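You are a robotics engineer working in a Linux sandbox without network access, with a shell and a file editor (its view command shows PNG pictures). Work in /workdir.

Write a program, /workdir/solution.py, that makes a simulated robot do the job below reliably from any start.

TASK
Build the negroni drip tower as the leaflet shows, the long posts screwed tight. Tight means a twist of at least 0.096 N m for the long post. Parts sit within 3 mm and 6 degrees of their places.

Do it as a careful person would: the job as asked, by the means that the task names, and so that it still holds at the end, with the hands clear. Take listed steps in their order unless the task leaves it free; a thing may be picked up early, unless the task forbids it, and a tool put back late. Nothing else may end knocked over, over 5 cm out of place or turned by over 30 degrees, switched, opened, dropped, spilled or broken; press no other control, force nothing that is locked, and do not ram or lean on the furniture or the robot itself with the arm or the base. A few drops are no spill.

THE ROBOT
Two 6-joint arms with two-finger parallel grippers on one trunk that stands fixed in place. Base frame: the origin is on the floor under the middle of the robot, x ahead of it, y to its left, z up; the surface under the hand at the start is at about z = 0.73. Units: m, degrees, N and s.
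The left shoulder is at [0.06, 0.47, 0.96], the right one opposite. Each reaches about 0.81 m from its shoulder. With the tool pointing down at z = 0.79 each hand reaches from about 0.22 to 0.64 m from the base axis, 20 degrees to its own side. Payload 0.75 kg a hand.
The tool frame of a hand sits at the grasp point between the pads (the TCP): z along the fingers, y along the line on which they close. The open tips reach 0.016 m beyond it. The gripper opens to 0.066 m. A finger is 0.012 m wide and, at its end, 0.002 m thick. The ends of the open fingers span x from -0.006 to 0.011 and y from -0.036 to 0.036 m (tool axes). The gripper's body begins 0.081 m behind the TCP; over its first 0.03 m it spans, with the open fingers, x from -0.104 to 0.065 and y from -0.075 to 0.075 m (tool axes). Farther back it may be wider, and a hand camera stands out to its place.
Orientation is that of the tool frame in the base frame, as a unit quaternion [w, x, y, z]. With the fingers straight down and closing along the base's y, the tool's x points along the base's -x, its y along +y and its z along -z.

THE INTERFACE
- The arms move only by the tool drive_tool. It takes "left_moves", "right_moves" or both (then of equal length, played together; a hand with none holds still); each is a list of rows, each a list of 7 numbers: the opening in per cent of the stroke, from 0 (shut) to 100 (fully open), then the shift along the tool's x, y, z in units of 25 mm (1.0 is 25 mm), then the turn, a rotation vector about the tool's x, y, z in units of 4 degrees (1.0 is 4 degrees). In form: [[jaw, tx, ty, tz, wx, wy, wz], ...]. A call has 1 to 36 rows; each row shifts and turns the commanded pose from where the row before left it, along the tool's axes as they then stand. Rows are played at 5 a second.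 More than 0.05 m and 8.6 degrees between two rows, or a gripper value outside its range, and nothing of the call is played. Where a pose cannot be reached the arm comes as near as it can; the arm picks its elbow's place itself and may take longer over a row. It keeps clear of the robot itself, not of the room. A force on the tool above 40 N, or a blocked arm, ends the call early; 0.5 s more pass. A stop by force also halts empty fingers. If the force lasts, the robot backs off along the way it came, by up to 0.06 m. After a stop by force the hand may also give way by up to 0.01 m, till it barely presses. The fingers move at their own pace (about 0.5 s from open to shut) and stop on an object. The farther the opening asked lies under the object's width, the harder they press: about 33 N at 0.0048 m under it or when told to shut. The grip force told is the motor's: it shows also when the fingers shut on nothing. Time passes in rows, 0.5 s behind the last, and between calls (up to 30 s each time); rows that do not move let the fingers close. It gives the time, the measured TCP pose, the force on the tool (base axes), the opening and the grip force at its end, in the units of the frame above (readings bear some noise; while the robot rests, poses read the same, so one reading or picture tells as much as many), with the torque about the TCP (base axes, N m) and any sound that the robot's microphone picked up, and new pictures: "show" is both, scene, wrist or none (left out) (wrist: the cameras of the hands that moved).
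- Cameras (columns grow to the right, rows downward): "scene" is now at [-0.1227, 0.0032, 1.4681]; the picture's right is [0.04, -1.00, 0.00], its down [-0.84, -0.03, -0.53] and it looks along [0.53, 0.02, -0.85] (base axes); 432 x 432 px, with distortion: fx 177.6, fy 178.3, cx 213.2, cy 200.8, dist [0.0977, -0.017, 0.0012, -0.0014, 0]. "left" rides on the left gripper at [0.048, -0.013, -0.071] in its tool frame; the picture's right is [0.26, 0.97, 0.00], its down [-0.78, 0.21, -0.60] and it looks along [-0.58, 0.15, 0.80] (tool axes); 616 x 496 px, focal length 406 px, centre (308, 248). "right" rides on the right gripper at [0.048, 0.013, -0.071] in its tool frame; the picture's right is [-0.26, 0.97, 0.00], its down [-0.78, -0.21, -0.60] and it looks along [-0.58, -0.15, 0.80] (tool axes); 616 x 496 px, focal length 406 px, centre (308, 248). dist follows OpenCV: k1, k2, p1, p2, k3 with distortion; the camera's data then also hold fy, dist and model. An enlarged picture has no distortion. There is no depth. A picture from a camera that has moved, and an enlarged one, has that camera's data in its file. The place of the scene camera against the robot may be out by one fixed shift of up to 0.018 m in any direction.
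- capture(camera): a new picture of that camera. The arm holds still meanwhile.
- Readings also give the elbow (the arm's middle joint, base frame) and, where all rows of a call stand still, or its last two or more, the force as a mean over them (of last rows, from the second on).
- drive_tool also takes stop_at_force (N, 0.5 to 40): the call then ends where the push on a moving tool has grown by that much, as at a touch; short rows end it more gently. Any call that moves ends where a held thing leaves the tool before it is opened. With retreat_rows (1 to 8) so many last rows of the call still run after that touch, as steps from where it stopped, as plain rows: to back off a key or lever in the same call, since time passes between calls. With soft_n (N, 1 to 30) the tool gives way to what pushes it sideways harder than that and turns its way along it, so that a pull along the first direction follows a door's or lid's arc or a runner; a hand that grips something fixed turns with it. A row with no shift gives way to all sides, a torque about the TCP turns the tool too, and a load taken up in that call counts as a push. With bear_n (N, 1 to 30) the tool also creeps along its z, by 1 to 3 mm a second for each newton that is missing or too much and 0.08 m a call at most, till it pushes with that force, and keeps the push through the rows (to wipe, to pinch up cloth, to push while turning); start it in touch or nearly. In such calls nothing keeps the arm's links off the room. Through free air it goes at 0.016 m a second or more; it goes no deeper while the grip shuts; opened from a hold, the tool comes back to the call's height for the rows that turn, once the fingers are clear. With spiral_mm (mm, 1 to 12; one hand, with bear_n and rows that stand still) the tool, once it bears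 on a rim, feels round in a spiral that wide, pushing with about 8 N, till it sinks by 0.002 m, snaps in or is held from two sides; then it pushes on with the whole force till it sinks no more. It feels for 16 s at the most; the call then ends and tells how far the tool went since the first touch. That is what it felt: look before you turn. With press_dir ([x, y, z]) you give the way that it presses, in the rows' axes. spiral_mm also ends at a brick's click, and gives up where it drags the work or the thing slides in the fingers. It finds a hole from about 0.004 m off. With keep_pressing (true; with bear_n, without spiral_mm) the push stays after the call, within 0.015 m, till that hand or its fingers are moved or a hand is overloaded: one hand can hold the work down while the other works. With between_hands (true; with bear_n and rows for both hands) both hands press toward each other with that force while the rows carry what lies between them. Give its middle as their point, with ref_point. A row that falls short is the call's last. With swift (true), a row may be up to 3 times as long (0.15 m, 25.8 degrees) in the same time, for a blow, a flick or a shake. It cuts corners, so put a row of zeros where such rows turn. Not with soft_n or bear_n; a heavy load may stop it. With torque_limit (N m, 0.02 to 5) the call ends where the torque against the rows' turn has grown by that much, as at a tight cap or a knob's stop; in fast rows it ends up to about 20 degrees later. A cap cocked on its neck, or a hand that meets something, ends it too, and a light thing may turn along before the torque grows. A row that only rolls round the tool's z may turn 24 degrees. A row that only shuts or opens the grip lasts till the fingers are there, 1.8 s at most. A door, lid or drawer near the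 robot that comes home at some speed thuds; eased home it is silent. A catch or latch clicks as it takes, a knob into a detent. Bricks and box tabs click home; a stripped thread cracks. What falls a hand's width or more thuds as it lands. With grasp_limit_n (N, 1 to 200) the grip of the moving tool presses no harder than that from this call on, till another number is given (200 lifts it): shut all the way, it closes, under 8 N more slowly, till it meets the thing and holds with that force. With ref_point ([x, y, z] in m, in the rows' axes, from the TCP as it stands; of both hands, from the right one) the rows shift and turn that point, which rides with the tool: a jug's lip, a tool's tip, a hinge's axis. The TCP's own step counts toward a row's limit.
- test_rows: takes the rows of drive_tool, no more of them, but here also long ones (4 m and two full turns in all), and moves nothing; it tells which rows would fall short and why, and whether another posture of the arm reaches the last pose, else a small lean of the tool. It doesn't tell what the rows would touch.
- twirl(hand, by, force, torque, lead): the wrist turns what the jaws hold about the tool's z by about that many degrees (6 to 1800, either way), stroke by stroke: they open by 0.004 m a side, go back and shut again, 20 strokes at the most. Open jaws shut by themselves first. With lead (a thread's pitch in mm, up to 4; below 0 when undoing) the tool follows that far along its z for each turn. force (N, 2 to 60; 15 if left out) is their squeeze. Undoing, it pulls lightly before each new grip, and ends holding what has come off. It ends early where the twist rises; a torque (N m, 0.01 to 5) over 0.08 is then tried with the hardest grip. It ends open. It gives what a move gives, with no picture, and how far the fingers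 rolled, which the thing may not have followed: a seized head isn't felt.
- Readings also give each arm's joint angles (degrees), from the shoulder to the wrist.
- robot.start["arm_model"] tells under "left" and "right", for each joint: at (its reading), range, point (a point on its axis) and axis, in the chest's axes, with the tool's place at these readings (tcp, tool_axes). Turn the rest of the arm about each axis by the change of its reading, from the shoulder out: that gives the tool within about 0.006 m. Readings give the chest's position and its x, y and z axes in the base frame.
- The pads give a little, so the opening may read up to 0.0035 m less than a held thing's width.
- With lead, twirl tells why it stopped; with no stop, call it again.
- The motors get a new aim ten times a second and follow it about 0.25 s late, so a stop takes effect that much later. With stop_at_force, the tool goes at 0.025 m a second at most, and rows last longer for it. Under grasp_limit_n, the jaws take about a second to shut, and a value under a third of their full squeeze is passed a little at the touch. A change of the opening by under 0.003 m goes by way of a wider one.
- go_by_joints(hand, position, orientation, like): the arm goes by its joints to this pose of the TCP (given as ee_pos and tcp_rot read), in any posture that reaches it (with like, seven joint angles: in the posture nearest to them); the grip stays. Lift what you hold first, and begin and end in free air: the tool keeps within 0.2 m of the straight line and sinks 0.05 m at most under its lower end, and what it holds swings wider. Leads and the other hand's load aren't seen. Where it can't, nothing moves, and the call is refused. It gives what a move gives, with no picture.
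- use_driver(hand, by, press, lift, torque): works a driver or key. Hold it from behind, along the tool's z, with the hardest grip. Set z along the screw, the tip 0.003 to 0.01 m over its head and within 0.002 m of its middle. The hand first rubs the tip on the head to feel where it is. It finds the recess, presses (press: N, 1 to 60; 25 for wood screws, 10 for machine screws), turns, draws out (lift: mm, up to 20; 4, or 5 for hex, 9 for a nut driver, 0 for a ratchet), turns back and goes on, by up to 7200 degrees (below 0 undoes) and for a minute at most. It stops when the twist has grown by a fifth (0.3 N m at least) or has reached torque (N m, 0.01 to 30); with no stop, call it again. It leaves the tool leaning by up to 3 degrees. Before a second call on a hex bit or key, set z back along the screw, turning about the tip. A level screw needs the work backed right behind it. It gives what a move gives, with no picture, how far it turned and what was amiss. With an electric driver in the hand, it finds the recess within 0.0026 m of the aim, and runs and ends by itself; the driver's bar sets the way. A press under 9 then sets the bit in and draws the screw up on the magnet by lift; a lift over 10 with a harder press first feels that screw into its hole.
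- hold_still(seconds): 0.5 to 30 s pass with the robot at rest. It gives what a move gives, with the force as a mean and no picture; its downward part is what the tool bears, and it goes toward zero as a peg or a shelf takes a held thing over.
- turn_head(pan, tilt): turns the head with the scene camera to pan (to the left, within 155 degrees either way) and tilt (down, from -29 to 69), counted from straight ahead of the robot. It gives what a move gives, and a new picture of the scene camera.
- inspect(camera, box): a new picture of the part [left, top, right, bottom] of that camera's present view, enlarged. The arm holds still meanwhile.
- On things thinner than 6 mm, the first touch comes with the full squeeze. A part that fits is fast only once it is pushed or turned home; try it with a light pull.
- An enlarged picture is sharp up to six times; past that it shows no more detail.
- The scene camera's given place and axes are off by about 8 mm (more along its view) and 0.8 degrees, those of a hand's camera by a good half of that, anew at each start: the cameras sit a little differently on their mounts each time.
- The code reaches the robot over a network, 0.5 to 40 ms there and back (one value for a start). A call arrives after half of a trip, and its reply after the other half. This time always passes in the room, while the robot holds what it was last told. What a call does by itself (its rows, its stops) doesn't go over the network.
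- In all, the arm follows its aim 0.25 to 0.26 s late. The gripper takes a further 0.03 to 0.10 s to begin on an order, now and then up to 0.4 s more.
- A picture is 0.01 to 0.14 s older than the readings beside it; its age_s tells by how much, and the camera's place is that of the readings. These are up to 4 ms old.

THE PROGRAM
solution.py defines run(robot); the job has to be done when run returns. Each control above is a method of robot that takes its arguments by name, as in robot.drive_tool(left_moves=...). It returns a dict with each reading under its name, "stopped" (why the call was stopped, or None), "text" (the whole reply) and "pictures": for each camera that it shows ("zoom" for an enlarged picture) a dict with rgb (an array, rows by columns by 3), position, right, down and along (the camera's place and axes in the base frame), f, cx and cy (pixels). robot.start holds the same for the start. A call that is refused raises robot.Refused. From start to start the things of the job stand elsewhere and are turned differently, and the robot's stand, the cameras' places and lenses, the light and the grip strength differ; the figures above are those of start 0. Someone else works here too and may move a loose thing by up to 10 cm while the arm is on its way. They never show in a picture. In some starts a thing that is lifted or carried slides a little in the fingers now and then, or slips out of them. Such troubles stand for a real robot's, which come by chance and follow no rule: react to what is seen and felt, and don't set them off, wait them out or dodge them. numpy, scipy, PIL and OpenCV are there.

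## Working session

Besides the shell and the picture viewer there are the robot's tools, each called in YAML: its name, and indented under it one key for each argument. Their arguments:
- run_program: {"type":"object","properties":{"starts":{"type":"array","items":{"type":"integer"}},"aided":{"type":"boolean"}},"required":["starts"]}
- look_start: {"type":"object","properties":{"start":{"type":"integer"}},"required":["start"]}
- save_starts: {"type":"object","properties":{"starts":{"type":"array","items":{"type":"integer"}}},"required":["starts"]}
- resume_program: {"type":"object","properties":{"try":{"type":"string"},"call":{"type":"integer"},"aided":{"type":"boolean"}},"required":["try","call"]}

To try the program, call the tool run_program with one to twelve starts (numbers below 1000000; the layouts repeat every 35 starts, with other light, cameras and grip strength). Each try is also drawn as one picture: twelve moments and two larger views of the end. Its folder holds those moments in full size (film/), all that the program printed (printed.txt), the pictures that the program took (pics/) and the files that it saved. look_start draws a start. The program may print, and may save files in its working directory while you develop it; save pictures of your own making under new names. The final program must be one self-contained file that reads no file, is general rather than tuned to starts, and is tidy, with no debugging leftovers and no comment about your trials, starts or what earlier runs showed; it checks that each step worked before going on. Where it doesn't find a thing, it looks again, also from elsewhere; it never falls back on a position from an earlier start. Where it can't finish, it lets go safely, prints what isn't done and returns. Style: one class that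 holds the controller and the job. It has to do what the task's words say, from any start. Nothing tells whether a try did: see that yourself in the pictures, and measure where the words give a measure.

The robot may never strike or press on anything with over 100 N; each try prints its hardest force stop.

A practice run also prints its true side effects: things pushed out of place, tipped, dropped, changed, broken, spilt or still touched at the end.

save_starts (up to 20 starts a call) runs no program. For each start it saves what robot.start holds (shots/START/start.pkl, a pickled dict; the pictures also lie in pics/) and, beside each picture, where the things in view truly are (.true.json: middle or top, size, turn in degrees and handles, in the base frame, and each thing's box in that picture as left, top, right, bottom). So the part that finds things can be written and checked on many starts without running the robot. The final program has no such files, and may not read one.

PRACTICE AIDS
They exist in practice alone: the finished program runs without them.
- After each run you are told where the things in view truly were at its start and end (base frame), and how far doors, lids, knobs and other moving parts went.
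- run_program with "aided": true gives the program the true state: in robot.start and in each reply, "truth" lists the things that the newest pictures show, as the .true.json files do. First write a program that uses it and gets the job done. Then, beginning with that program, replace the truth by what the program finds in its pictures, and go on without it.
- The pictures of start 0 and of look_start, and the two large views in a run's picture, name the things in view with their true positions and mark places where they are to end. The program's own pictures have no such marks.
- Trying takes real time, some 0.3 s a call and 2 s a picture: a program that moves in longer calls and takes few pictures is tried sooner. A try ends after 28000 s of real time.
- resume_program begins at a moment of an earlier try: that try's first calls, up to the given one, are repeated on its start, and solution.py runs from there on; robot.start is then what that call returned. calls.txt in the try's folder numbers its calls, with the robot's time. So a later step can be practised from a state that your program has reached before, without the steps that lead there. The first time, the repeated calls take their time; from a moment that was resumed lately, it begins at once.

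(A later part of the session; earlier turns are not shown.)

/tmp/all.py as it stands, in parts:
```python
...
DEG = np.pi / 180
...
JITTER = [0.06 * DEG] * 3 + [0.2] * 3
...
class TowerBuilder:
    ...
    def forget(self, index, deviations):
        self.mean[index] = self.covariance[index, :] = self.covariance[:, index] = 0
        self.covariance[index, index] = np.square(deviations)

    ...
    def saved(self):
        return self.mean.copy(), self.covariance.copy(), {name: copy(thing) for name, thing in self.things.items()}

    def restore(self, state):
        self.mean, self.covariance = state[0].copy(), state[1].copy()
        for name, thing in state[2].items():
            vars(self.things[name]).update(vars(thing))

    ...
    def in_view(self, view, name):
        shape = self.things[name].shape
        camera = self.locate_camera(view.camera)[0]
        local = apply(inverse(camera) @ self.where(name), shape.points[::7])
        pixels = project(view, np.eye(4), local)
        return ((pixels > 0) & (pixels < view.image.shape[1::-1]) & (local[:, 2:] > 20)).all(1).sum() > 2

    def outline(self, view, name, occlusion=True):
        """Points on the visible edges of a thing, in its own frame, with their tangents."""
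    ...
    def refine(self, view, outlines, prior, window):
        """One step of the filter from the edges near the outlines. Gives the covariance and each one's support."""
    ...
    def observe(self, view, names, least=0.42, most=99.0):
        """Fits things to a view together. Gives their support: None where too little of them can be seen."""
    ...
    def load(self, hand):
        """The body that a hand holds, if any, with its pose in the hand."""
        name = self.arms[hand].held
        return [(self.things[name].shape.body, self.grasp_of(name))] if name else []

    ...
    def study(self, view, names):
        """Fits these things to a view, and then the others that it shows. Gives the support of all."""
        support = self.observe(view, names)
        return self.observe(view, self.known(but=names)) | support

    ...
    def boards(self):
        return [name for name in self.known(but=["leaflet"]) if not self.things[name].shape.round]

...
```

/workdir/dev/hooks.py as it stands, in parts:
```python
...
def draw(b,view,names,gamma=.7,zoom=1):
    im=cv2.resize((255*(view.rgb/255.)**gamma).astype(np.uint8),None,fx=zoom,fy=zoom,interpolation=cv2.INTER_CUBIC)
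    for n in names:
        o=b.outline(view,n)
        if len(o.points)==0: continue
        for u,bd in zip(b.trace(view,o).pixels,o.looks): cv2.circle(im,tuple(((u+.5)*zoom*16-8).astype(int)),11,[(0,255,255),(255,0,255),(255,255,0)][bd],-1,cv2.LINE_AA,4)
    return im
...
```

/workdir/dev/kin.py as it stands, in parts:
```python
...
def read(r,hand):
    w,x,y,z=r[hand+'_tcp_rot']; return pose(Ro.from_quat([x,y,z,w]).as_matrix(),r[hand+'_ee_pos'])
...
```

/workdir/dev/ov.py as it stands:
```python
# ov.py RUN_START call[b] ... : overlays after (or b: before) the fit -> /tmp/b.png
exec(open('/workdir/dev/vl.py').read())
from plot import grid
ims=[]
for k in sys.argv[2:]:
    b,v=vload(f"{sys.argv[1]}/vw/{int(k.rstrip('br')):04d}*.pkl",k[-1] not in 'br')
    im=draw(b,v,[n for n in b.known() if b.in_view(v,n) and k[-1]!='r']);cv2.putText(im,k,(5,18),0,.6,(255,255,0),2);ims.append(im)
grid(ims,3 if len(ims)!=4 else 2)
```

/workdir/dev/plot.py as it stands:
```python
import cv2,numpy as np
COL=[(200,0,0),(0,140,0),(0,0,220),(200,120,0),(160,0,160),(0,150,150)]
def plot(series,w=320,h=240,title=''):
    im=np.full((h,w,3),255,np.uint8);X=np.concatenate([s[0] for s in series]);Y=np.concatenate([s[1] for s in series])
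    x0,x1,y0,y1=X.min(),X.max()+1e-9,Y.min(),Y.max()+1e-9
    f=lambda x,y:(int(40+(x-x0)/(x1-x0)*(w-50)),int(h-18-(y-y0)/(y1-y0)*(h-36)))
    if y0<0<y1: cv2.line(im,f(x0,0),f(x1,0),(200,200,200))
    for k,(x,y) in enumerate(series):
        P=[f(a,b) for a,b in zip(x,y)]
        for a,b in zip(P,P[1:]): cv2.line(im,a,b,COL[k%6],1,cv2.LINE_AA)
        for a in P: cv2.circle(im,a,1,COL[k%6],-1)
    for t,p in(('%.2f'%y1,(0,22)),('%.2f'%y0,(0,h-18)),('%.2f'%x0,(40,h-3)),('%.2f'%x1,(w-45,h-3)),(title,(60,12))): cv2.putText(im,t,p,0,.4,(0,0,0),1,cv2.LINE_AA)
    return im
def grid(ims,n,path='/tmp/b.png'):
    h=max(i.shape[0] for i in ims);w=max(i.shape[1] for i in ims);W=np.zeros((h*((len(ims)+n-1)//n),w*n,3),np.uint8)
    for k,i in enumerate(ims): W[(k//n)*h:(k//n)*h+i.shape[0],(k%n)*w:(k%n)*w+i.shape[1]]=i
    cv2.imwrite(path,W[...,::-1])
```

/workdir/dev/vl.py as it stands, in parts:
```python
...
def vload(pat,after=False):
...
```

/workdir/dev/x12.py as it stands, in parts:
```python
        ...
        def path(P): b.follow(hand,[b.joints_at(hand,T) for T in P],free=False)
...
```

View /tmp/b.png

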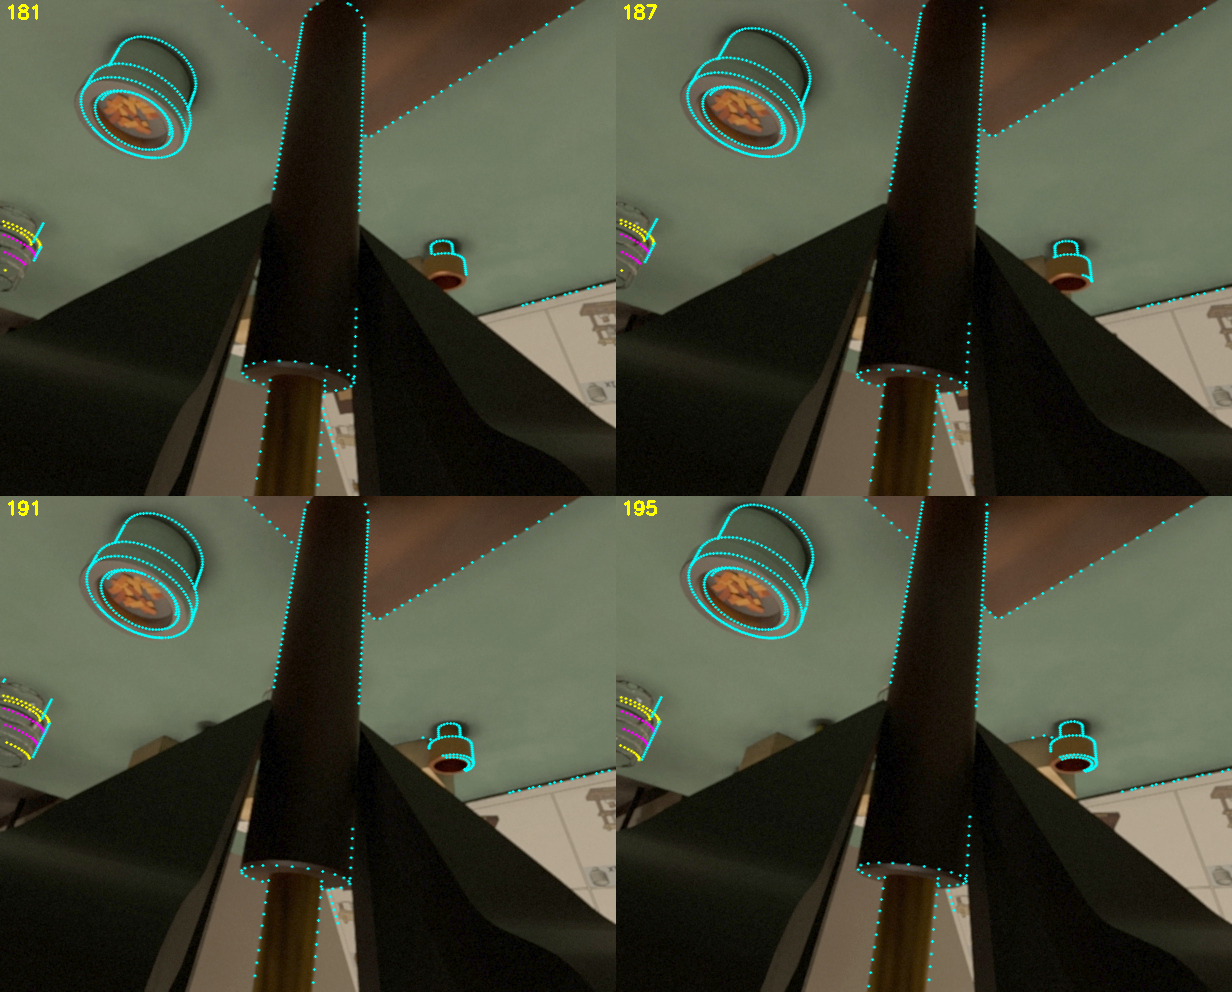

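```bash
cd /workdir && sed -n 1,135p runs/042_start75/log.txt | grep -v "  go " | cut -c1-190; for k in 70 71 72 73 74 76 77 78 79; do grep -A1 "^left off" runs/042_start$k/log.txt | tail -2; done
```

```text
withdraw[] call 0 t=0.0 cpu=0
survey[] call 8 t=20.2 cpu=1
  see 19 scene leaflet:0.99/27.0
  see 19 scene longblock:0.98/4.2
  see 19 scene base:0.98/1.0
  see 19 scene paleshelf:0.86/3.0
  see 19 scene rack:0.93/3.3
  see 19 scene longpost1:0.97/0.4 longpost2:0.98/0.0 shortpost1:0.96/0.3 shortpost2:0.98/0.6 rack:0.85/0.5
  see 19 scene smallblock:1.00/1.1
  see 19 scene darkshelf:0.76/2.1
  see 19 scene finial1:0.76/0.5
  see 19 scene finial2:0.67/1.0
  see 19 scene spreader:0.96/0.6
  see 19 scene valve:0.83/0.3
  see 19 scene lid:0.71/1.1
  see 19 scene funnel:0.81/1.0
  see 19 scene basket:0.75/0.4
  see 19 scene reservoir:0.65/0.7
  see 19 scene chamber:0.45/0.6
  see 19 scene flask:0.28/0.3
  see 19 scene shelfrest:0.63/0.4
  find_all 19 missing []
  see 22 left base:0.64/2.4 rack:0.85/0.5 longblock:0.68/3.8 smallblock:0.62/4.9
  see 22 left leaflet:0.68/0.4 flask:0.09/0.2 funnel:0.65/0.5 basket:0.50/0.3 spreader:0.84/0.7 valve:0.46/0.3 reservoir:0.33/0.3
  see 25 left shelfrest:0.31/0.0 darkshelf:0.35/0.0 paleshelf:0.13/0.0
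  see 27 left rack:0.27/0.5 shelfrest:0.29/0.9 darkshelf:0.29/0.9 paleshelf:0.46/0.8
  see 27 left longpost1:0.10/0.0 shortpost2:0.17/0.0
  see 29 left rack:0.97/0.1 shelfrest:0.62/0.7 darkshelf:0.79/0.9 paleshelf:0.86/0.6
  see 29 left longpost1:0.77/0.1 longpost2:0.87/0.2
  see 31 left base:0.72/2.4 rack:0.97/0.1 shelfrest:0.74/2.5 longblock:0.89/4.6 darkshelf:0.80/2.9 paleshelf:0.91/2.2
  see 31 left longpost1:0.65/0.1 longpost2:0.60/0.1 flask:0.40/0.2 funnel:0.71/0.2 shortpost1:0.60/0.1 finial2:0.29/0.1
  see 33 left base:0.61/0.2 rack:0.84/0.0 longblock:0.88/0.3 smallblock:0.71/0.5
  see 33 left leaflet:0.88/0.2 flask:0.12/0.1 funnel:0.55/0.0 shortpost2:0.47/0.2 finial1:0.72/0.1 valve:0.44/0.1 reservoir:0.31/0.1
  see 35 left base:0.19/0.0 rack:0.16/0.0 longblock:0.04/0.0
  see 35 left leaflet:0.27/0.0 flask:0.02/0.0 funnel:0.20/0.0 spreader:0.08/0.0 shortpost2:0.11/0.0 finial1:0.06/0.0 finial2:0.07/0.0 reservoir:0.07/0.0
  see 39 right base:0.10/0.0 rack:0.20/0.0 shelfrest:0.36/0.0 darkshelf:0.21/0.0 paleshelf:0.29/0.0
  see 39 right leaflet:1.00/0.4 longpost1:0.96/0.2 longpost2:0.97/0.1 flask:0.09/0.2 funnel:0.16/0.2 shortpost1:0.95/0.2
  see 41 right longblock:0.93/1.8 smallblock:0.86/2.4
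  see 41 right chamber:0.47/0.5 spreader:0.88/0.3 valve:0.71/0.2 reservoir:0.43/0.5 lid:0.96/0.4
  see 44 right longblock:0.94/1.3 smallblock:1.00/1.6
  see 44 right chamber:0.43/1.1 spreader:0.95/1.0 valve:0.83/0.9 lid:0.78/1.1
  see 46 right base:0.84/0.3 shelfrest:0.90/0.2 longblock:0.82/1.0 smallblock:0.93/1.1 darkshelf:0.97/0.3 paleshelf:0.91/0.3
  see 46 right flask:0.33/0.1 funnel:0.86/0.0 chamber:0.39/0.1 finial1:0.91/0.1 finial2:0.24/0.1 valve:0.75/0.0 reservoir:0.52/0.2 lid:1.00/0.2
  see 48 right base:0.85/0.1 rack:0.98/0.1 darkshelf:0.92/0.1
  see 48 right leaflet:1.00/0.2 longpost1:0.90/0.1 longpost2:0.93/0.1 flask:0.09/0.0 shortpost1:0.95/0.1 shortpost2:0.96/0.1 reservoir:0.33/0.0
  see 50 right base:0.72/0.0 rack:1.00/0.1 shelfrest:0.78/0.1 darkshelf:0.96/0.1 paleshelf:1.00/0.1
  see 50 right longpost1:1.00/0.1 longpost2:1.00/0.1 shortpost1:0.95/0.1 shortpost2:0.95/0.0 finial1:0.56/0.0 finial2:0.56/0.2 reservoir:0.00/0.0
  see 52 right base:0.83/0.0 rack:0.98/0.0 shelfrest:0.80/0.0 longblock:1.00/0.1 darkshelf:0.83/0.0 paleshelf:0.94/0.0
  see 52 right longpost1:0.95/0.0 longpost2:0.92/0.0 flask:0.30/0.1 funnel:0.94/0.1 shortpost1:0.91/0.0 shortpost2:1.00/0.1
  see 54 right longblock:0.83/0.1 smallblock:0.75/0.2
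  see 54 right lid:0.76/1.1
  see 54 right lid:0.75/0.0
  ex 54 lid [ 448 -436  743] err[  4 -17   0] t0/0
  see 56 right longblock:0.83/0.1
  see 56 right spreader:0.96/0.6
  see 56 right spreader:0.56/3.9
  see 56 right spreader:0.96/0.0
  ex 56 spreader [ 603 -426  738] err[  3 -21   1] t0/0
  see 58 right base:0.56/0.0 smallblock:1.00/0.1
  see 58 right chamber:0.37/0.2
  see 58 right chamber:0.38/0.0
  ex 58 chamber [ 299 -358  759] err[  4 -14   1] t0/0
  see 60 right smallblock:0.85/0.0
  see 60 right valve:0.86/0.1
  see 60 right valve:0.80/0.7
  see 60 right valve:0.78/0.0
  ex 60 valve [ 424 -270  752] err[  1 -15   1] t1/0 dyaw89.4
  see 62 right base:0.93/0.0 longblock:1.00/0.0
  see 62 right reservoir:0.46/0.8
  see 62 right reservoir:0.48/0.0
  ex 62 reservoir [ 424 -154  761] err[  9 -17   1] t0/0
  see 64 right base:0.65/0.0
  see 64 right basket:0.73/0.6
  see 64 right basket:0.42/4.3
  see 64 right basket:0.73/0.0
  ex 64 basket [ 307 -147  749] err[  9 -14   1] t0/0
  see 66 right base:0.83/0.0 longblock:0.75/0.1
  see 66 right funnel:0.84/0.5
  see 66 right funnel:0.45/6.5
  see 66 right funnel:0.84/0.0
  ex 66 funnel [ 537 -107  746] err[ 10 -18   0] t0/0
  see 68 right base:0.85/0.0
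  see 68 right flask:0.29/0.7
  see 68 right flask:0.30/0.0
  ex 68 flask [349 -56 763] err[ 10 -15   0] t0/0
  see 70 right base:0.74/0.0
  see 70 right finial2:0.89/0.2
  see 70 right finial2:0.89/0.0
  ex 70 finial 2 [315  67 743] err[ 12 -13   0] t0/0
  see 72 right base:0.95/0.0 shelfrest:0.47/0.0 darkshelf:0.91/0.0
  see 72 right finial1:0.80/0.1
  see 72 right finial1:0.81/0.0
  ex 72 finial 1 [348 119 743] err[ 14 -14   0] t0/0
  find_all 72 missing []
scan[2] call 72 t=228.1 cpu=58
work[] call 72 t=228.1 cpu=58
  see 77 left base:0.20/0.0
  see 82 right base:0.74/0.0 rack:1.00/0.0
  label 1 base [487  32 743] err[ 12 -17   0] t0/0 dyaw-1.2
left off [ 2.23  0.27 -1.53 -3.58  1.45 -1.13] stand [0.93 1.23] [20.5  -3.37  6.88] mount [0.44 0.2  0.17] [-0.02 -9.71  2.79]
right off [ 1.19  0.65 -0.13 -7.27  0.51 -2.5 ] stand [-0.39 -0.53] [ 4.17 -4.38  1.14] mount [0.19 0.24 0.16] [-2.87 -3.15  9.97]
scene [ 0.2  -0.15  0.56] [-3.34  0.54 -6.45]
  site [487.3 32.3 730.0 y90 t0.2] [316.0 24.0 730.0 y90 t0.2]
relocate['flask'] call 82 t=279.4 cpu=85
left off [ 1.7   0.09  0.22 -2.65 -0.47  0.65] stand [ 0.06 -0.08] [ 3.18 -6.32  0.29] mount [ 0.44 -0.57 -0.1 ] [-0.04  1.95  7.6 ]
right off [-1.6   0.1  -0.33  2.48  2.74 -1.97] stand [0.24 0.16] [-2.1  -7.    0.58] mount [-0.05  0.18 -0.01] [-2.69 -1.55 -7.28]
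left off [-0.55 -0.32 -0.17  1.7   1.6  -4.35] stand [-0.04  0.52] [3.55 1.89 0.49] mount [-0.1   0.03  0.27] [3.63 0.07 3.16]
right off [-0.93  0.03  0.21  2.81  0.08  1.46] stand [ 0.13 -0.  ] [ 0.25 -2.4   1.57] mount [-0.06  0.19 -0.17] [ 3.11 -6.14 -2.06]
left off [-0.38  0.28  0.03  0.6  -2.13  2.75] stand [ 0.   -0.03] [-17.67  -1.02   2.87] mount [0.02 0.21 0.08] [5.58 1.8  6.81]
right off [ 1.29  0.   -0.27 -3.72  0.19  2.19] stand [-0.33  0.26] [-7.72 -0.19  1.81] mount [0.34 0.37 0.29] [ 1.44 -2.85  6.12]
left off [-1.05 -0.21 -0.4   3.14  0.84  2.03] stand [-0.12  0.57] [8.52 3.67 2.8 ] mount [ 0.31 -0.29 -0.36] [-0.18  1.78 -1.12]
right off [ 0.05 -0.27  0.2   0.05 -1.88 -2.7 ] stand [-0.01  0.37] [ 2.78 -0.65  2.14] mount [-0.01  0.29  0.31] [-3.01 -2.63  2.63]
left off [ 0.47 -0.02 -0.11 -0.06 -2.49  0.16] stand [0.01 0.24] [ 8.77 -5.58  1.66] mount [ 0.   -0.04  0.24] [ 3.48 -0.73 -5.91]
right off [ 0.53 -0.35 -0.25 -2.57 -3.03  6.29] stand [-0.23  0.58] [ 0.28 -6.55  0.89] mount [-0.22  0.1  -0.01] [ 5.16 -3.08  4.23]
left off [-0.33 -0.2   0.15  1.09  1.98  2.27] stand [0.01 0.22] [ 6.72 -0.45  1.4 ] mount [-0.01 -0.22  0.01] [-3.05  3.48 12.52]
right off [ 0.88 -0.18  0.27 -2.48 -0.43 -6.7 ] stand [-0.26  0.1 ] [ 0.68 -0.9   1.76] mount [-0.08 -0.29 -0.29] [ 0.2  -2.06  3.65]
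left off [-0.17  0.31 -0.19 -0.37  0.86  3.76] stand [ 0.1  -0.12] [3.83 0.51 0.49] mount [0.16 0.35 0.17] [ 2.5  -6.76 -6.11]
right off [ 0.    0.1  -0.23  0.89 -0.74 -3.91] stand [0.06 0.16] [ 2.66 -1.77  1.26] mount [-0.35  0.34 -0.34] [ 2.44  2.71 -1.99]
left off [-0.81 -0.03  0.23  1.22  1.29 -1.65] stand [-0.08 -0.04] [-5.12 -1.32  0.83] mount [-0.25 -0.29 -0.23] [-0.98  2.53  1.76]
right off [ 2.04 -0.19 -0.21 -4.86 -0.74  2.74] stand [-0.38  0.43] [-5.69 -0.15  1.53] mount [-0.4   0.26  0.15] [1.16 1.63 1.16]
left off [ 0.78 -0.36 -0.37 -3.34 -0.09 -2.62] stand [0.3  0.71] [-7.62  3.69  1.08] mount [0.36 0.03 0.14] [ 1.15 -4.23 -6.04]
right off [ 0.53 -0.02  0.36 -0.4   2.59  0.31] stand [-0.22  0.01] [7.08 4.93 2.02] mount [-0.3   0.05 -0.02] [-4.17 -0.49  7.17]
```

```bash
cd /workdir && python3 - <<'EOF'
import glob,re,numpy as np
for f in sorted(glob.glob('runs/0[34][0-9]_start*/log.txt')):
    if int(f[5:8])<37: continue
    L=open(f).read().split('\n');S={'left':[],'right':[]};seen=set()
    for l in L:
        if l.startswith('  ex '): break
        m=re.match(r'  see (\d+) (left|right) (.*)',l)
        if m and m[1] not in seen:
            v=[float(x.split(':')[1].split('/')[0]) for x in m[3].split() if x.split(':')[0] in('base','rack','longblock','smallblock','darkshelf','paleshelf')]
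            seen.add(m[1])
            if v and len(S[m[2]])<7: S[m[2]].append(np.mean(v))
    off=[l for l in L if l.startswith(('left off','right off'))][-2:]
    st=[np.round([float(x) for x in re.findall(r'\[(.*?)\]',l)[2].split()]).astype(int).tolist() for l in off]
    print(f[5:-8],*(' '.join('%2d'%min(99,100*x) for x in S[h])+' |' for h in S),*st)
EOF
OMP_NUM_THREADS=1 python3 dev/ov.py 042_start75 22 25 27 31 33 35
```

```text
037_start1 86 75 79 80 88 77 48 | 89 88 79 90 94 88 84 | [-6, -6, 0] [-9, -9, 2]
037_start11 96 91 91 91 90 96 93 | 90 95 89 83 87 90 82 | [-5, 4, 0] [6, 4, 1]
037_start12 97 91 81 91 90 82 89 | 93 89 97 95 91 93 82 | [3, 3, 1] [2, 1, 2]
037_start13 94 88 92 88 90 94 91 | 86 92 93 90 93 98 92 | [-13, 2, 1] [-3, 2, 1]
037_start14 84 74 92 79 79 81 73 | 86 80 98 88 87 88 84 | [4, 0, 1] [7, 1, 1]
037_start16 94 92 88 89 98 90 93 | 70 96 96 90 97 91 93 | [18, 1, 1] [9, 4, 1]
037_start17 92 83 87 97 89 94 91 | 82 97 81 86 87 94 92 | [15, -1, 1] [13, 2, 2]
037_start18 88 87 87 90 83 86 90 | 90 86 96 98 93 89 93 | [-8, 8, 2] [6, 6, 1]
038_start0 93 89 83 85 93 80 79 | 79 80 85 90 97 93 87 | [2, -7, 1] [-5, -8, 0]
038_start12 91 92 84 89 92 90 84 | 81 73 95 91 90 89 87 | [3, 2, 1] [2, 0, 2]
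038_start13 97 83 90 87 91 95 92 | 85 99 93 92 98 88 91 | [-14, 1, 1] [-2, 1, 0]
038_start3 86 86 85 83 92 92 86 | 78 84 86 77 81 88 70 | [-12, -4, 2] [-8, -8, 2]
038_start5 87 90 89 75 91 87 94 | 48 93 93 92 89 94 80 | [4, -2, 3] [4, 3, 2]
038_start6 96 89 91 94 89 94 98 | 92 91 77 88 87 84 92 | [10, 3, 1] [3, 0, 1]
039_start14 92 78 80 82 79 80 68 | 83 90 90 88 86 93 91 | [4, 0, 2] [7, 1, 2]
039_start15 84 91 85 92 73 86 93 | 91 86 89 92 84 89 90 | [-12, 5, 0] [-2, -1, 1]
039_start19 91 93 94 92 92 81 96 | 92 86 89 94 94 95 87 | [-2, 9, 1] [14, 7, 0]
039_start36 92 87 90 89 93 92 92 | 92 97 89 94 92 93 86 | [22, -2, 1] [2, -5, 1]
039_start37 87 86 92 88 87 84 84 | 77 93 83 86 88 83 75 | [-9, -1, 0] [-5, 0, 2]
039_start4 90 80 85 91 88 88 90 | 79 94 93 91 91 94 88 | [-13, -2, 1] [-10, -2, 1]
039_start44 85 88 88 87 86 89 88 | 95 80 96 92 87 87 88 | [6, -9, 1] [-2, -9, 2]
039_start46 93 87 86 93 93 95 94 | 93 90 93 93 89 90 89 | [0, 2, 0] [2, 2, 1]
040_start20 90 68 91 81 85 83 89 | 93 96 90 90 91 89 77 | [12, 1, 1] [4, 0, 2]
040_start21 88 80 84 86 84 65 76 | 92 87 97 97 88 88 92 | [7, -2, 1] [4, 1, 1]
040_start22 97 88 83 90 95 89 91 | 82 77 74 75 71 78 80 | [-1, -8, 1] [-7, -3, 1]
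040_start23 94 91 91 83 79 91 90 | 81 56 90 77 77 78 81 | [2, -6, 0] [-12, -10, 2]
040_start24 72 74 80 81 84 95 89 | 93 86 94 82 95 90 88 | [0, 8, 1] [6, 3, 1]
040_start25 47 60 76 66 64 79 47 | 91 91 80 95 92 91 87 | [-3, 2, 1] [-2, 2, 1]
040_start26 96 91 89 88 96 94 88 | 87 81 94 84 91 91 93 | [-2, 3, 0] [10, 3, 2]
040_start27 71 84 80 79 57 69 89 | 84 84 90 81 89 93 90 | [8, 9, 2] [13, 9, 2]
041_start55 94 90 89 77 95 94 94 | 88 89 90 94 92 88 89 | [17, 7, 1] [13, 5, 1]
041_start56 85 86 82 82 81 90 85 | 87 90 79 87 91 87 88 | [17, -1, 0] [9, 3, 2]
041_start57 87 79 83 85 86 88 84 | 93 73 97 79 94 88 93 | [-2, 8, 1] [12, 13, 2]
041_start58 93 86 95 91 96 92 94 | 92 87 90 93 80 88 77 | [20, 1, 1] [5, -4, 1]
041_start59 53 66 64 63 78 34 70 | 78 82 88 82 83 89 96 | [-25, 4, 1] [-14, 1, 0]
041_start60 93 93 95 96 77 88 94 | 81 81 81 78 87 88 80 | [-1, 1, 0] [3, 0, 1]
041_start61 97 90 93 91 89 89 93 | 96 91 99 86 91 89 93 | [-12, 3, 0] [-4, 3, 1]
041_start62 92 86 87 86 83 87 92 | 88 86 78 68 83 87 82 | [9, 6, 0] [11, 5, 2]
042_start70 88 86 87 88 84 84 88 | 68 90 91 83 86 87 89 | [3, -6, 0] [-2, -7, 1]
042_start71 69 88 89 90 87 72 75 | 90 84 92 93 89 94 87 | [4, 2, 0] [0, -2, 2]
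042_start72 74 77 77 91 90 45 80 | 91 80 89 94 93 88 88 | [-18, -1, 3] [-8, 0, 2]
042_start73 84 76 78 85 72 63 72 | 77 86 78 74 75 79 74 | [9, 4, 3] [3, -1, 2]
042_start74 89 90 80 79 89 84 87 | 69 92 96 86 94 96 89 | [9, -6, 2] [0, -7, 1]
042_start75 69 24 34 87 85 76 12 | 20 89 97 89 91 92 91 | [23, -6, 4] [4, -4, 1]
042_start76 89 93 86 90 86 92 92 | 92 98 86 87 95 98 95 | [7, 0, 1] [1, -1, 2]
042_start77 81 96 90 74 90 78 82 | 89 96 95 91 99 98 89 | [4, 1, 0] [3, -2, 1]
042_start78 91 93 97 89 84 90 92 | 92 86 87 95 95 91 91 | [-5, -1, 1] [-6, 0, 2]
042_start79 77 92 88 84 82 83 83 | 90 85 93 95 88 87 88 | [-8, 4, 1] [7, 5, 2]
```

View /tmp/b.png

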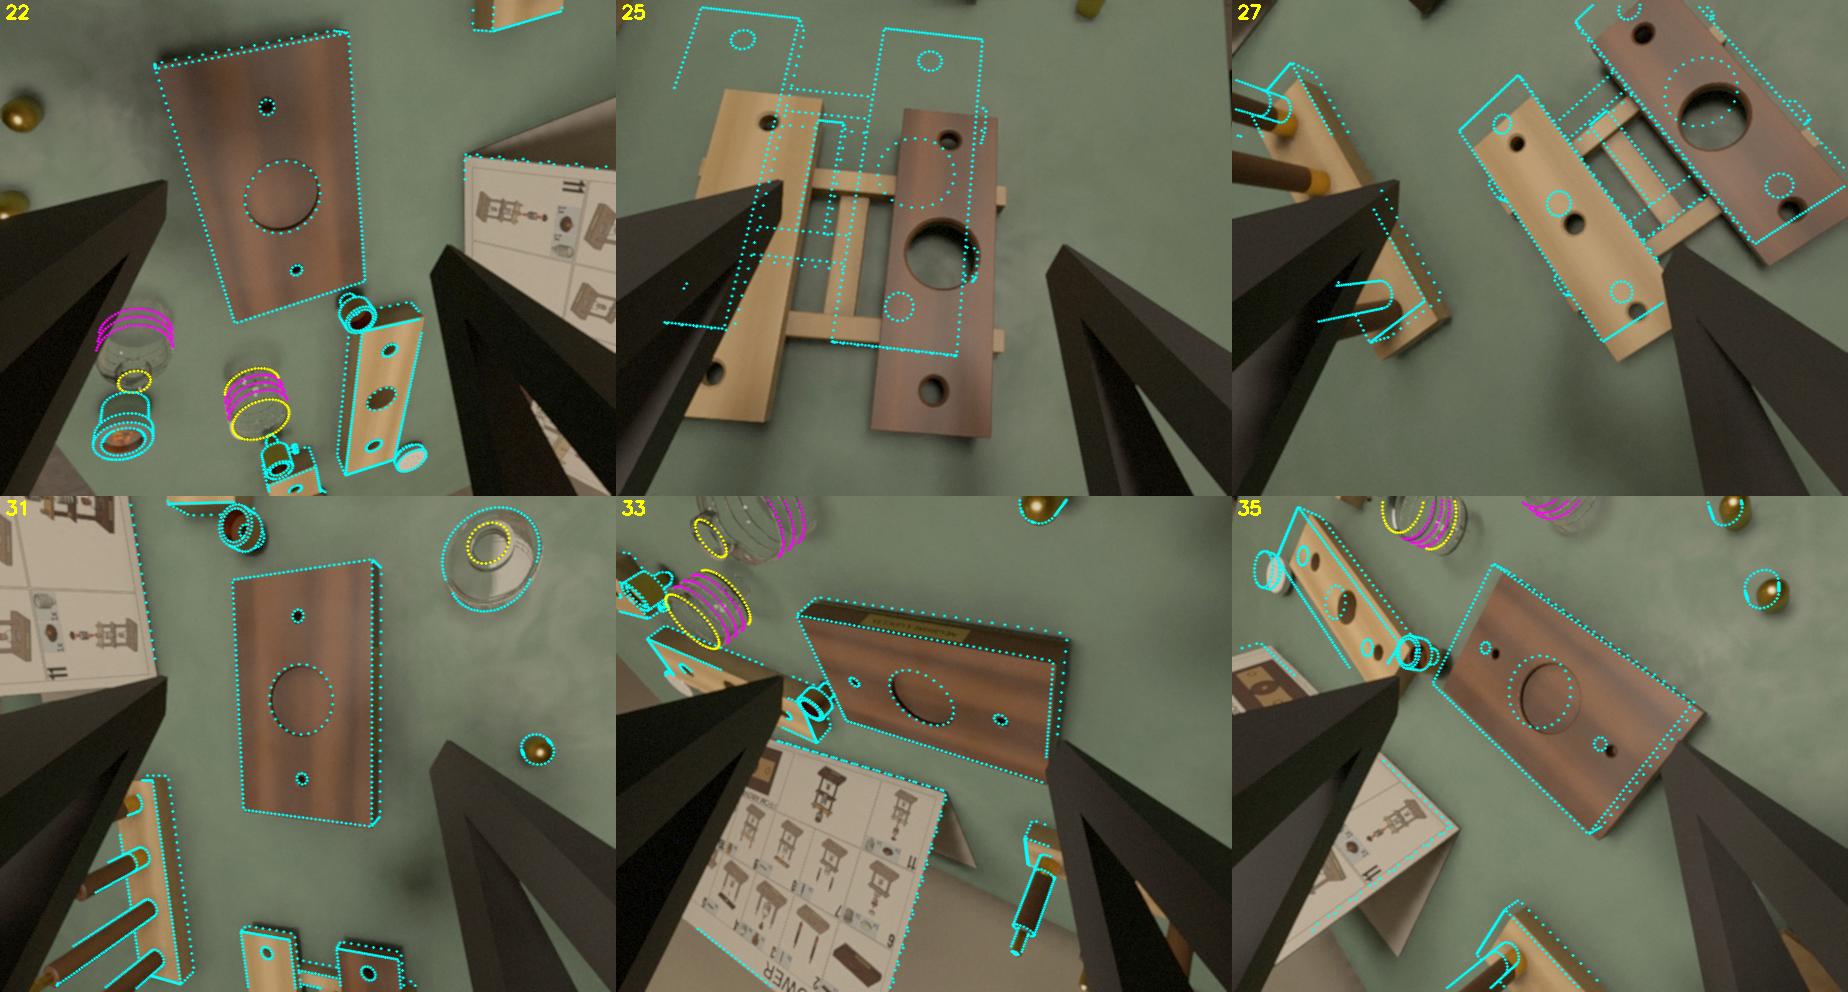

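```bash
cd /workdir && cat > dev/k1.py <<'EOF'
# k1.py RUN... : calibration refits
exec(open('/workdir/dev/vl.py').read())
def shots(run):
    F=[f for f in sorted(glob.glob(f'/workdir/runs/{run}/vw/[0-9]*.pkl')) if 'pano' not in f][:14];S=[]
    for f in F:
        b,v=vload(f[14:]);S.append((v,b.arms))
    b,_=vload(F[0][14:]);m,t=pickle.load(open(os.path.dirname(F[-1])+'/after'+os.path.basename(F[-1])[:4]+'.pkl','rb'))
    return b,S,m
def at(b,v,arms):
    b.arms=arms;b.forget(arms[v.camera].jitter,JITTER)
def agreement(b,S):
    st=b.saved();R=[]
    for v,arms in S:
        at(b,v,arms);r=b.observe(v,b.boards(),least=np.inf,most=1.5);R.append(np.mean([x for x in r.values() if x is not None] or [0]))
    b.restore(st);return np.array(R)
def show(tag,b,S,t):
    A=agreement(b,S);print(' ',tag,'%.3f'%A.mean(),' '.join('%2d'%min(99,100*a) for a in A),np.round(b.mean[b.arms['left'].offsets]/DEG,1),np.round(b.mean[b.arms['left'].stand[:2]]/DEG,1),np.round(b.mean[b.arms['left'].stand[3:]]),'%.0fs'%(time.process_time()-t),flush=True)
if __name__=='__main__':
  for run in sys.argv[1:]:
    b,S,m=shots(run);prior=b.saved();print(run);rng=np.random.default_rng(1)
    b2,_=vload(run+'/vw/'+os.path.basename([f for f in sorted(glob.glob(f'/workdir/runs/{run}/vw/[0-9]*.pkl')) if 'pano' not in f][14]));show('run',b2,S,time.process_time())
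    for k in range(3):
        b.restore(prior);t=time.process_time()
        for i in rng.permutation(14):
            at(b,*S[i]);b.study(S[i][0],b.boards())
        show('shuffle',b,S,t)
EOF
(OMP_NUM_THREADS=1 python3 dev/k1.py 042_start75 041_start59 042_start73 > /tmp/o1.txt 2>&1) & (OMP_NUM_THREADS=1 python3 dev/k1.py 042_start72 040_start25 042_start76 > /tmp/o2.txt 2>&1); wait; cat /tmp/o1.txt /tmp/o2.txt
```

```text
042_start75
  run 0.729 70 22 29 82 82 74 24 86 90 96 89 90 91 89 [ 2.3  0.2 -1.5 -3.6  1.4 -1.1] [0.9 1.2] [21. -3.  7.] 1s
  shuffle 0.724 78 62 57 77 83 74 81 89 31 92 45 75 94 69 [ 2.1  0.1 -0.2 -3.   1.6 -1.7] [0.  0.2] [25. -8.  2.] 5s
  shuffle 0.665 16 48 56 73 79 32 31 89 89 95 44 90 92 90 [ 2.1  0.6 -1.1 -2.8  2.1 -1.9] [0.1 0.2] [20. -8.  4.] 5s
  shuffle 0.773 70 58 56 78 71 73 78 83 88 96 85 88 83 70 [ 2.2  0.4 -0.4 -2.9  1.5 -1.5] [0.2 0. ] [24. -7.  3.] 4s
041_start59
  run 0.773 47 71 71 72 79 55 69 86 82 92 82 82 88 97 [-3.2 -0.7  0.2  7.8 -1.   0.6] [-0.2  0.2] [-24.   6.  -1.] 1s
  shuffle 0.857 88 80 78 83 95 78 76 91 80 94 83 84 88 96 [-3.4 -0.2  0.3  7.8 -1.3  0.9] [-0.5  0.1] [-26.   5.   1.] 3s
  shuffle 0.857 88 81 76 82 95 77 77 90 81 94 83 83 89 97 [-3.5 -0.6  0.4  7.8 -1.2  0.9] [-0.4  0.3] [-26.   4.   1.] 4s
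  shuffle 0.623 40 14 12 74 21 17 72 87 82 93 85 83 88 96 [-3.2 -0.2  0.5  8.3 -2.   0.9] [-0.   0.2] [-6.  3. -2.] 4s
042_start73
  run 0.778 86 72 81 82 80 66 73 73 83 78 74 74 84 74 [-1.1  0.1 -0.6  3.2  0.8  2. ] [-0.1  0.6] [7. 4. 5.] 1s
  shuffle 0.776 85 69 87 81 82 66 72 72 79 77 73 75 89 71 [-1.2  0.2 -0.7  3.2  0.8  2. ] [-0.3  0.8] [8. 4. 6.] 4s
  shuffle 0.780 86 74 82 80 82 68 74 69 80 79 73 75 88 75 [-1.1  0.  -0.6  3.2  0.8  2. ] [-0.1  0.7] [8. 4. 6.] 4s
  shuffle 0.769 88 62 81 80 81 64 72 75 82 79 72 76 88 69 [-1.  -0.2 -0.5  3.1  0.9  2.2] [0.1 0.8] [9. 4. 5.] 4s
042_start72
  run 0.854 82 74 74 90 84 71 80 92 86 90 94 93 93 87 [-0.3  0.4 -0.1  0.6 -2.1  2.8] [0.  0.1] [-18.  -0.   5.] 1s
  shuffle 0.854 82 71 77 89 83 71 78 92 86 88 98 93 93 88 [-0.4  0.4 -0.1  0.6 -2.1  2.7] [ 0. -0.] [-18.  -0.   4.] 5s
  shuffle 0.853 82 74 75 88 83 70 79 91 86 88 97 93 93 86 [-0.4  0.2  0.   0.6 -2.2  2.7] [ 0.1 -0. ] [-18.  -1.   4.] 5s
  shuffle 0.852 83 75 75 87 80 72 79 92 87 89 95 93 93 87 [-0.4  0.4  0.   0.6 -2.2  2.7] [-0.1  0. ] [-18.  -1.   4.] 5s
040_start25
  run 0.766 50 65 73 71 64 78 54 88 91 77 95 89 89 83 [-0.3  0.1 -0.5 -0.3  0.8  5.7] [-0.1  0.7] [-4.  2.  3.] 1s
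  shuffle 0.769 49 60 70 76 66 79 53 89 92 80 95 89 89 82 [-0.3 -0.1 -0.4 -0.3  0.8  5.7] [-0.1  0.7] [-4.  2.  3.] 5s
  shuffle 0.773 57 65 72 68 64 78 54 89 92 81 96 89 89 82 [-0.4  0.  -0.5 -0.3  0.8  5.6] [-0.1  0.7] [-4.  2.  4.] 5s
  shuffle 0.799 57 63 73 80 76 80 65 88 92 80 96 89 89 83 [-0.4 -0.1 -0.3 -0.3  0.8  5.6] [-0.3  0.8] [-3.  1.  2.] 5s
042_start76
  run 0.905 96 81 85 91 74 92 92 89 98 88 89 95 97 94 [-0.3 -0.   0.1  1.1  2.   2.1] [-0.1  0.2] [6. 0. 2.] 1s
  shuffle 0.907 96 81 85 91 73 92 91 89 98 89 90 95 97 96 [-0.3 -0.2  0.1  1.1  2.   2.1] [-0.1  0.3] [7. 0. 2.] 4s
  shuffle 0.905 96 81 84 91 74 92 91 89 98 89 89 95 97 94 [-0.3 -0.1  0.1  1.1  2.   2.1] [-0.1  0.3] [7. 0. 2.] 4s
  shuffle 0.906 97 82 85 91 73 92 92 89 98 90 89 95 97 94 [-0.3 -0.1  0.1  1.1  2.   2.1] [-0.   0.3] [7. 0. 3.] 4s
```

```bash
cd /workdir && cat > dev/k2.py <<'EOF'
__name__='x';exec(open('/workdir/dev/k1.py').read())
def batch(b,S,prior,windows,names=None):
    for window in windows:
        guess=b.mean.copy()
        for a in b.arms.values(): guess[a.jitter]=0
        b.mean,b.covariance=prior[0].copy(),prior[1].copy()
        for v,arms in S:
            at(b,v,arms);running,b.mean=b.mean,guess
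            O=[b.outline(v,n) for n in names or b.boards() if b.in_view(v,n)];O=[o for o in O if len(o.points)>=22]
            if O: b.covariance,_=b.refine(v,O,running,window)
            else: b.mean=running
if not globals().get('LIB'):
  for run in sys.argv[1:]:
    b,S,m=shots(run);prior=b.saved();print(run);b.mean=m.copy()
    for W in ((8,8,6,6),(4,4,3,3),(2,2,2,2)):
        t=time.process_time();batch(b,S,prior,W);show(str(W[0]),b,S,t)
EOF
(OMP_NUM_THREADS=1 python3 dev/k2.py 042_start75 041_start59 042_start73 > /tmp/o1.txt 2>&1) & (OMP_NUM_THREADS=1 python3 dev/k2.py 042_start72 040_start25 042_start76 > /tmp/o2.txt 2>&1); wait; cat /tmp/o1.txt /tmp/o2.txt
```

```text
042_start75
  8 0.733 75 28 27 80 83 62 25 89 88 94 92 89 95 91 [ 2.   0.4 -1.7 -3.4  1.6 -1.4] [1.1 1.2] [20. -5.  8.] 3s
  4 0.730 75 35 24 80 83 50 29 88 90 94 92 89 95 90 [ 2.   0.6 -1.7 -3.3  1.6 -1.5] [0.9 0.9] [20. -5.  6.] 3s
  2 0.719 74 29 21 82 81 47 32 87 89 94 91 89 93 89 [ 2.   0.6 -1.5 -3.3  1.4 -1.4] [0.8 0.7] [20. -5.  5.] 3s
041_start59
  8 0.863 88 78 78 83 95 78 75 90 81 95 85 86 91 98 [-3.4 -0.3  0.3  7.8 -1.3  0.9] [-0.4  0.1] [-26.   5.   2.] 2s
  4 0.856 88 75 77 82 96 79 76 90 81 94 84 84 89 96 [-3.4 -0.4  0.3  7.8 -1.3  1. ] [-0.3  0.2] [-25.   5.   2.] 2s
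  2 0.844 88 74 75 81 91 78 76 90 79 93 83 84 88 96 [-3.4 -0.5  0.4  7.8 -1.3  1. ] [-0.3  0.2] [-25.   4.   2.] 2s
042_start73
  8 0.802 88 75 89 84 82 67 75 77 83 77 74 77 91 77 [-1.1 -0.4 -0.3  3.2  0.8  2. ] [-0.1  0.7] [8. 3. 3.] 3s
  4 0.787 87 76 84 84 83 64 74 77 81 73 72 75 89 75 [-1.2 -0.3 -0.3  3.2  0.8  2. ] [-0.1  0.6] [8. 3. 3.] 2s
  2 0.777 86 75 81 85 83 62 75 76 80 74 70 75 87 73 [-1.2 -0.3 -0.4  3.2  0.8  2. ] [-0.   0.5] [7. 3. 3.] 2s
042_start72
  8 0.874 82 80 79 88 84 74 81 91 90 89 98 93 95 90 [-0.4  0.   0.3  0.6 -2.1  2.7] [-0.1  0. ] [-17.  -1.   2.] 3s
  4 0.872 82 80 78 88 85 75 80 91 86 89 99 93 95 90 [-0.4  0.2  0.2  0.6 -2.1  2.7] [-0.1 -0. ] [-17.  -1.   2.] 3s
  2 0.869 82 80 78 89 84 75 80 91 87 88 99 93 95 87 [-0.3  0.2  0.1  0.6 -2.1  2.7] [-0. -0.] [-17.  -1.   2.] 3s
040_start25
  8 0.817 62 68 73 86 82 78 73 88 93 83 96 85 88 82 [-0.4 -0.1 -0.4 -0.2  0.7  5.6] [-0.   0.7] [-4.  2.  3.] 3s
  4 0.806 62 68 73 73 80 77 72 88 93 82 96 89 88 82 [-0.4 -0.  -0.4 -0.3  0.7  5.6] [-0.   0.6] [-4.  2.  3.] 3s
  2 0.791 59 66 71 71 80 77 65 88 93 78 95 88 88 82 [-0.3  0.  -0.4 -0.3  0.7  5.7] [-0.   0.4] [-4.  2.  2.] 3s
042_start76
  8 0.908 97 82 85 92 73 92 91 89 98 89 90 95 97 95 [-0.3 -0.2  0.2  1.1  2.   2.2] [-0.   0.3] [ 7. -0.  2.] 2s
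  4 0.908 97 81 85 91 73 92 92 89 98 89 90 95 97 96 [-0.3 -0.2  0.1  1.1  2.   2.2] [-0.   0.3] [7. 0. 2.] 2s
  2 0.907 97 81 85 91 73 92 91 89 97 89 89 95 97 95 [-0.3 -0.1  0.1  1.1  2.   2.2] [-0.1  0.3] [7. 0. 2.] 2s
```

```bash
cd /workdir && cat > dev/k3.py <<'EOF'
LIB=1;exec(open('/workdir/dev/k2.py').read())
for run in sys.argv[1:]:
    b,S,m=shots(run);prior=b.saved();print(run);b.mean=m.copy();batch(b,S,prior,(8,8,6,6));st=b.saved();ims=[]
    for v,arms in S:
        b.restore(st);at(b,v,arms);j=arms[v.camera].jitter;r0=b.observe(v,b.boards(),least=np.inf,most=1.5)
        best=(0,)
        for k in range(2):
            b.restore(st);b.forget(j,[.7*DEG]*3+[4]*3);r=b.observe(v,b.boards(),least=0);sc=np.mean([x for x in r.values() if x is not None])
            if sc>best[0]: best=sc,r,b.mean[j].copy(),draw(b,v,[n for n in b.boards() if b.in_view(v,n)])
        print(' ',v.camera[0],np.round(arms[v.camera].q/DEG).astype(int),'%.2f -> %.2f'%(np.mean([x for x in r0.values() if x is not None]),best[0]),best[2][:3]/DEG,np.round(best[2][3:],1),{n[:6]:round(float(x),2) for n,x in best[1].items() if x is not None},'f %.1f'%v.f,v.centre);ims.append(best[3])
    cv2.imwrite(f'/tmp/k_{run}.png',np.vstack([np.hstack(ims[:3]),np.hstack(ims[3:6])])[...,::-1])
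EOF
(OMP_NUM_THREADS=1 python3 dev/k3.py 042_start75  > /tmp/o1.txt 2>&1) & (OMP_NUM_THREADS=1 python3 dev/k3.py 040_start25 > /tmp/o2.txt 2>&1); wait; cat /tmp/o1.txt /tmp/o2.txt | cut -c1-230
```

```text
042_start75
  l [ 48  24  79 -14  67 -55] 0.75 -> 0.83 [ 0.52 -0.3   0.16] [-0.3  2.7 -0.4] {'base': 0.78, 'rack': 0.89, 'long b': 0.86, 'small ': 0.8} f 405.5 [307.5 247.5]
  l [-15  20 124  66  64  32] 0.29 -> 0.69 [ 0.16  1.04 -0.1 ] [ 5.9 -1.2  8.3] {'shelf ': 0.35, 'dark s': 0.85, 'pale s': 0.86} f 405.5 [307.5 247.5]
  l [-8 23 94 44 75 19] 0.28 -> 0.61 [1.11 0.54 0.35] [ 4.2 -4.7  6.3] {'rack': 0.54, 'shelf ': 0.42, 'dark s': 0.8, 'pale s': 0.68} f 405.5 [307.5 247.5]
  l [ 56  20 114 -28  63  96] 0.81 -> 0.83 [ 0.03 -0.22  0.  ] [-0.3  0.3  1.6] {'rack': 0.97, 'shelf ': 0.72, 'dark s': 0.8, 'pale s': 0.84} f 405.5 [307.5 247.5]
  l [ 54  11  99  -2  33 129] 0.83 -> 0.84 [0.14 0.19 0.17] [-1.   0.5  0.6] {'base': 0.83, 'rack': 0.97, 'shelf ': 0.72, 'long b': 0.88, 'dark s': 0.76, 'pale s': 0.9} f 405.5 [307.5 247.5]
  l [ 43   2 128  39  20  -6] 0.62 -> 0.80 [-0.18  0.06 -0.16] [ 1.6 -2.1  0.1] {'base': 0.64, 'rack': 0.86, 'long b': 0.82, 'small ': 0.88} f 405.5 [307.5 247.5]
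  l [22 18 95 52 65 18] 0.25 -> 0.84 [ 0.36  0.6  -0.25] [ 1.3 -6.5 -0.2] {'base': 0.66, 'rack': 0.99, 'long b': 0.87} f 405.5 [307.5 247.5]
  r [ 48  25  81  -5  59 -39] 0.89 -> 0.90 [-0.04  0.    0.01] [ 0.  -0.2  0.3] {'base': 0.79, 'rack': 1.0, 'shelf ': 0.93, 'dark s': 0.87, 'pale s': 0.9} f 405.5 [307.5 247.5]
  r [  2  33  63  32 110  36] 0.88 -> 0.90 [ 0.22 -0.28  0.16] [0.6 1.2 1.2] {'long b': 0.94, 'small ': 0.85} f 405.5 [307.5 247.5]
  r [ 48   3 113 -14  57 128] 0.95 -> 0.97 [-0.06  0.3  -0.07] [-1.6 -0.6 -0.5] {'long b': 0.94, 'small ': 1.0} f 405.5 [307.5 247.5]
  r [-20  19 118  67  58 110] 0.93 -> 0.93 [ 0.    0.1  -0.06] [-0.3 -0.   0.5] {'base': 0.86, 'shelf ': 0.96, 'long b': 0.96, 'small ': 0.88, 'dark s': 0.96, 'pale s': 0.96} f 405.5 [307.5 247.5]
  r [ 57  15 104   3  32  39] 0.90 -> 0.90 [ 0.07 -0.08 -0.07] [0.5 0.4 0.1] {'base': 0.8, 'rack': 1.0, 'dark s': 0.9} f 405.5 [307.5 247.5]
  r [ 49  16  97 -15  37 -74] 0.96 -> 0.95 [0.12 0.05 0.01] [-0.3  0.3  0.7] {'base': 0.86, 'rack': 1.0, 'shelf ': 0.96, 'dark s': 0.95, 'pale s': 0.97} f 405.5 [307.5 247.5]
  r [ 42  19  97  17  41 -42] 0.91 -> 0.91 [-0.02  0.    0.05] [ 0.   0.1 -0.3] {'base': 0.82, 'rack': 0.98, 'shelf ': 0.9, 'long b': 1.0, 'dark s': 0.83, 'pale s': 0.92} f 405.5 [307.5 247.5]
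040_start25
  l [37 24 79 22 70 23] 0.62 -> 0.64 [ 0.06 -0.15  0.13] [0.6 0.4 0.5] {'base': 0.84, 'shelf ': 0.53, 'pale s': 0.54} f 405.5 [307.5 247.5]
  l [  69    9  101  -32   80 -120] 0.69 -> 0.70 [-0.02 -0.43  0.19] [1.6 0.3 1. ] {'base': 0.65, 'shelf ': 0.53, 'dark s': 0.89, 'pale s': 0.71} f 405.5 [307.5 247.5]
  l [ -14  -15  143   33   57 -148] 0.74 -> 0.73 [-0.07  0.1   0.01] [ 0.1 -0.3 -0.6] {'base': 0.75, 'rack': 0.78, 'shelf ': 0.64, 'long b': 0.72, 'small ': 0.79, 'dark s': 0.79, 'pale s': 0.63} f 405.5 [307.5 247.5]
  l [ 45  16 108 -27  23 -83] 0.87 -> 0.88 [ 0.01  0.07 -0.05] [-0.4 -0.1  0.1] {'base': 0.85, 'long b': 0.82, 'small ': 0.85, 'pale s': 1.0} f 405.5 [307.5 247.5]
  l [ 38  10 122  42  22 -37] 0.82 -> 0.82 [0.03 0.01 0.12] [ 0.   0.  -0.2] {'base': 0.8, 'long b': 0.82, 'pale s': 0.85} f 405.5 [307.5 247.5]
  l [ 69  20 102 -51  61 -16] 0.78 -> 0.81 [-0.05 -0.04 -0.06] [-0.1  0.1  0.3] {'base': 0.76, 'long b': 0.87} f 405.5 [307.5 247.5]
  l [ 48  15 111  14  23  26] 0.73 -> 0.73 [0.   0.04 0.  ] [-0.1  0.1 -0. ] {'base': 0.7, 'long b': 0.69, 'pale s': 0.8} f 405.5 [307.5 247.5]
  r [ 51  23  85  -1  54 -15] 0.89 -> 0.90 [-0.    0.1   0.06] [-0.2  0.2 -0.5] {'base': 0.84, 'rack': 0.98, 'long b': 0.94, 'pale s': 0.85} f 405.5 [307.5 247.5]
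  r [ 11   3 108  20  55 117] 0.93 -> 0.93 [-0.2  -0.1  -0.18] [ 0.3 -0.6  0.6] {'long b': 0.92, 'small ': 0.94} f 405.5 [307.5 247.5]
  r [-31  -7 140  40  63 -93] 0.84 -> 0.86 [ 0.09 -0.19 -0.02] [0.6 0.2 0.4] {'base': 0.83, 'long b': 0.95, 'small ': 0.8} f 405.5 [307.5 247.5]
  r [ 39  14  87 -10  99   7] 0.96 -> 0.96 [0.02 0.02 0.  ] [-0.4 -0.3  0.5] {'long b': 0.97, 'small ': 0.94} f 405.5 [307.5 247.5]
  r [ 32  26  98  53  48 -40] 0.85 -> 0.85 [-0.08  0.01 -0.03] [-0.2 -0.3  0.6] {'base': 0.82, 'rack': 1.0, 'shelf ': 0.74, 'pale s': 0.85} f 405.5 [307.5 247.5]
  r [ 45  18 108   5  23 -59] 0.89 -> 0.89 [-0.01 -0.02  0.  ] [-0.2  0.1  0.3] {'base': 0.86, 'rack': 1.0, 'shelf ': 0.81, 'dark s': 0.94, 'pale s': 0.84} f 405.5 [307.5 247.5]
  r [ 49  20  97 -17  35 -69] 0.83 -> 0.83 [-0.06  0.01 -0.  ] [-0.  -0.4 -0.1] {'base': 0.92, 'rack': 0.98, 'shelf ': 0.67, 'dark s': 0.71, 'pale s': 0.87} f 405.5 [307.5 247.5]
```

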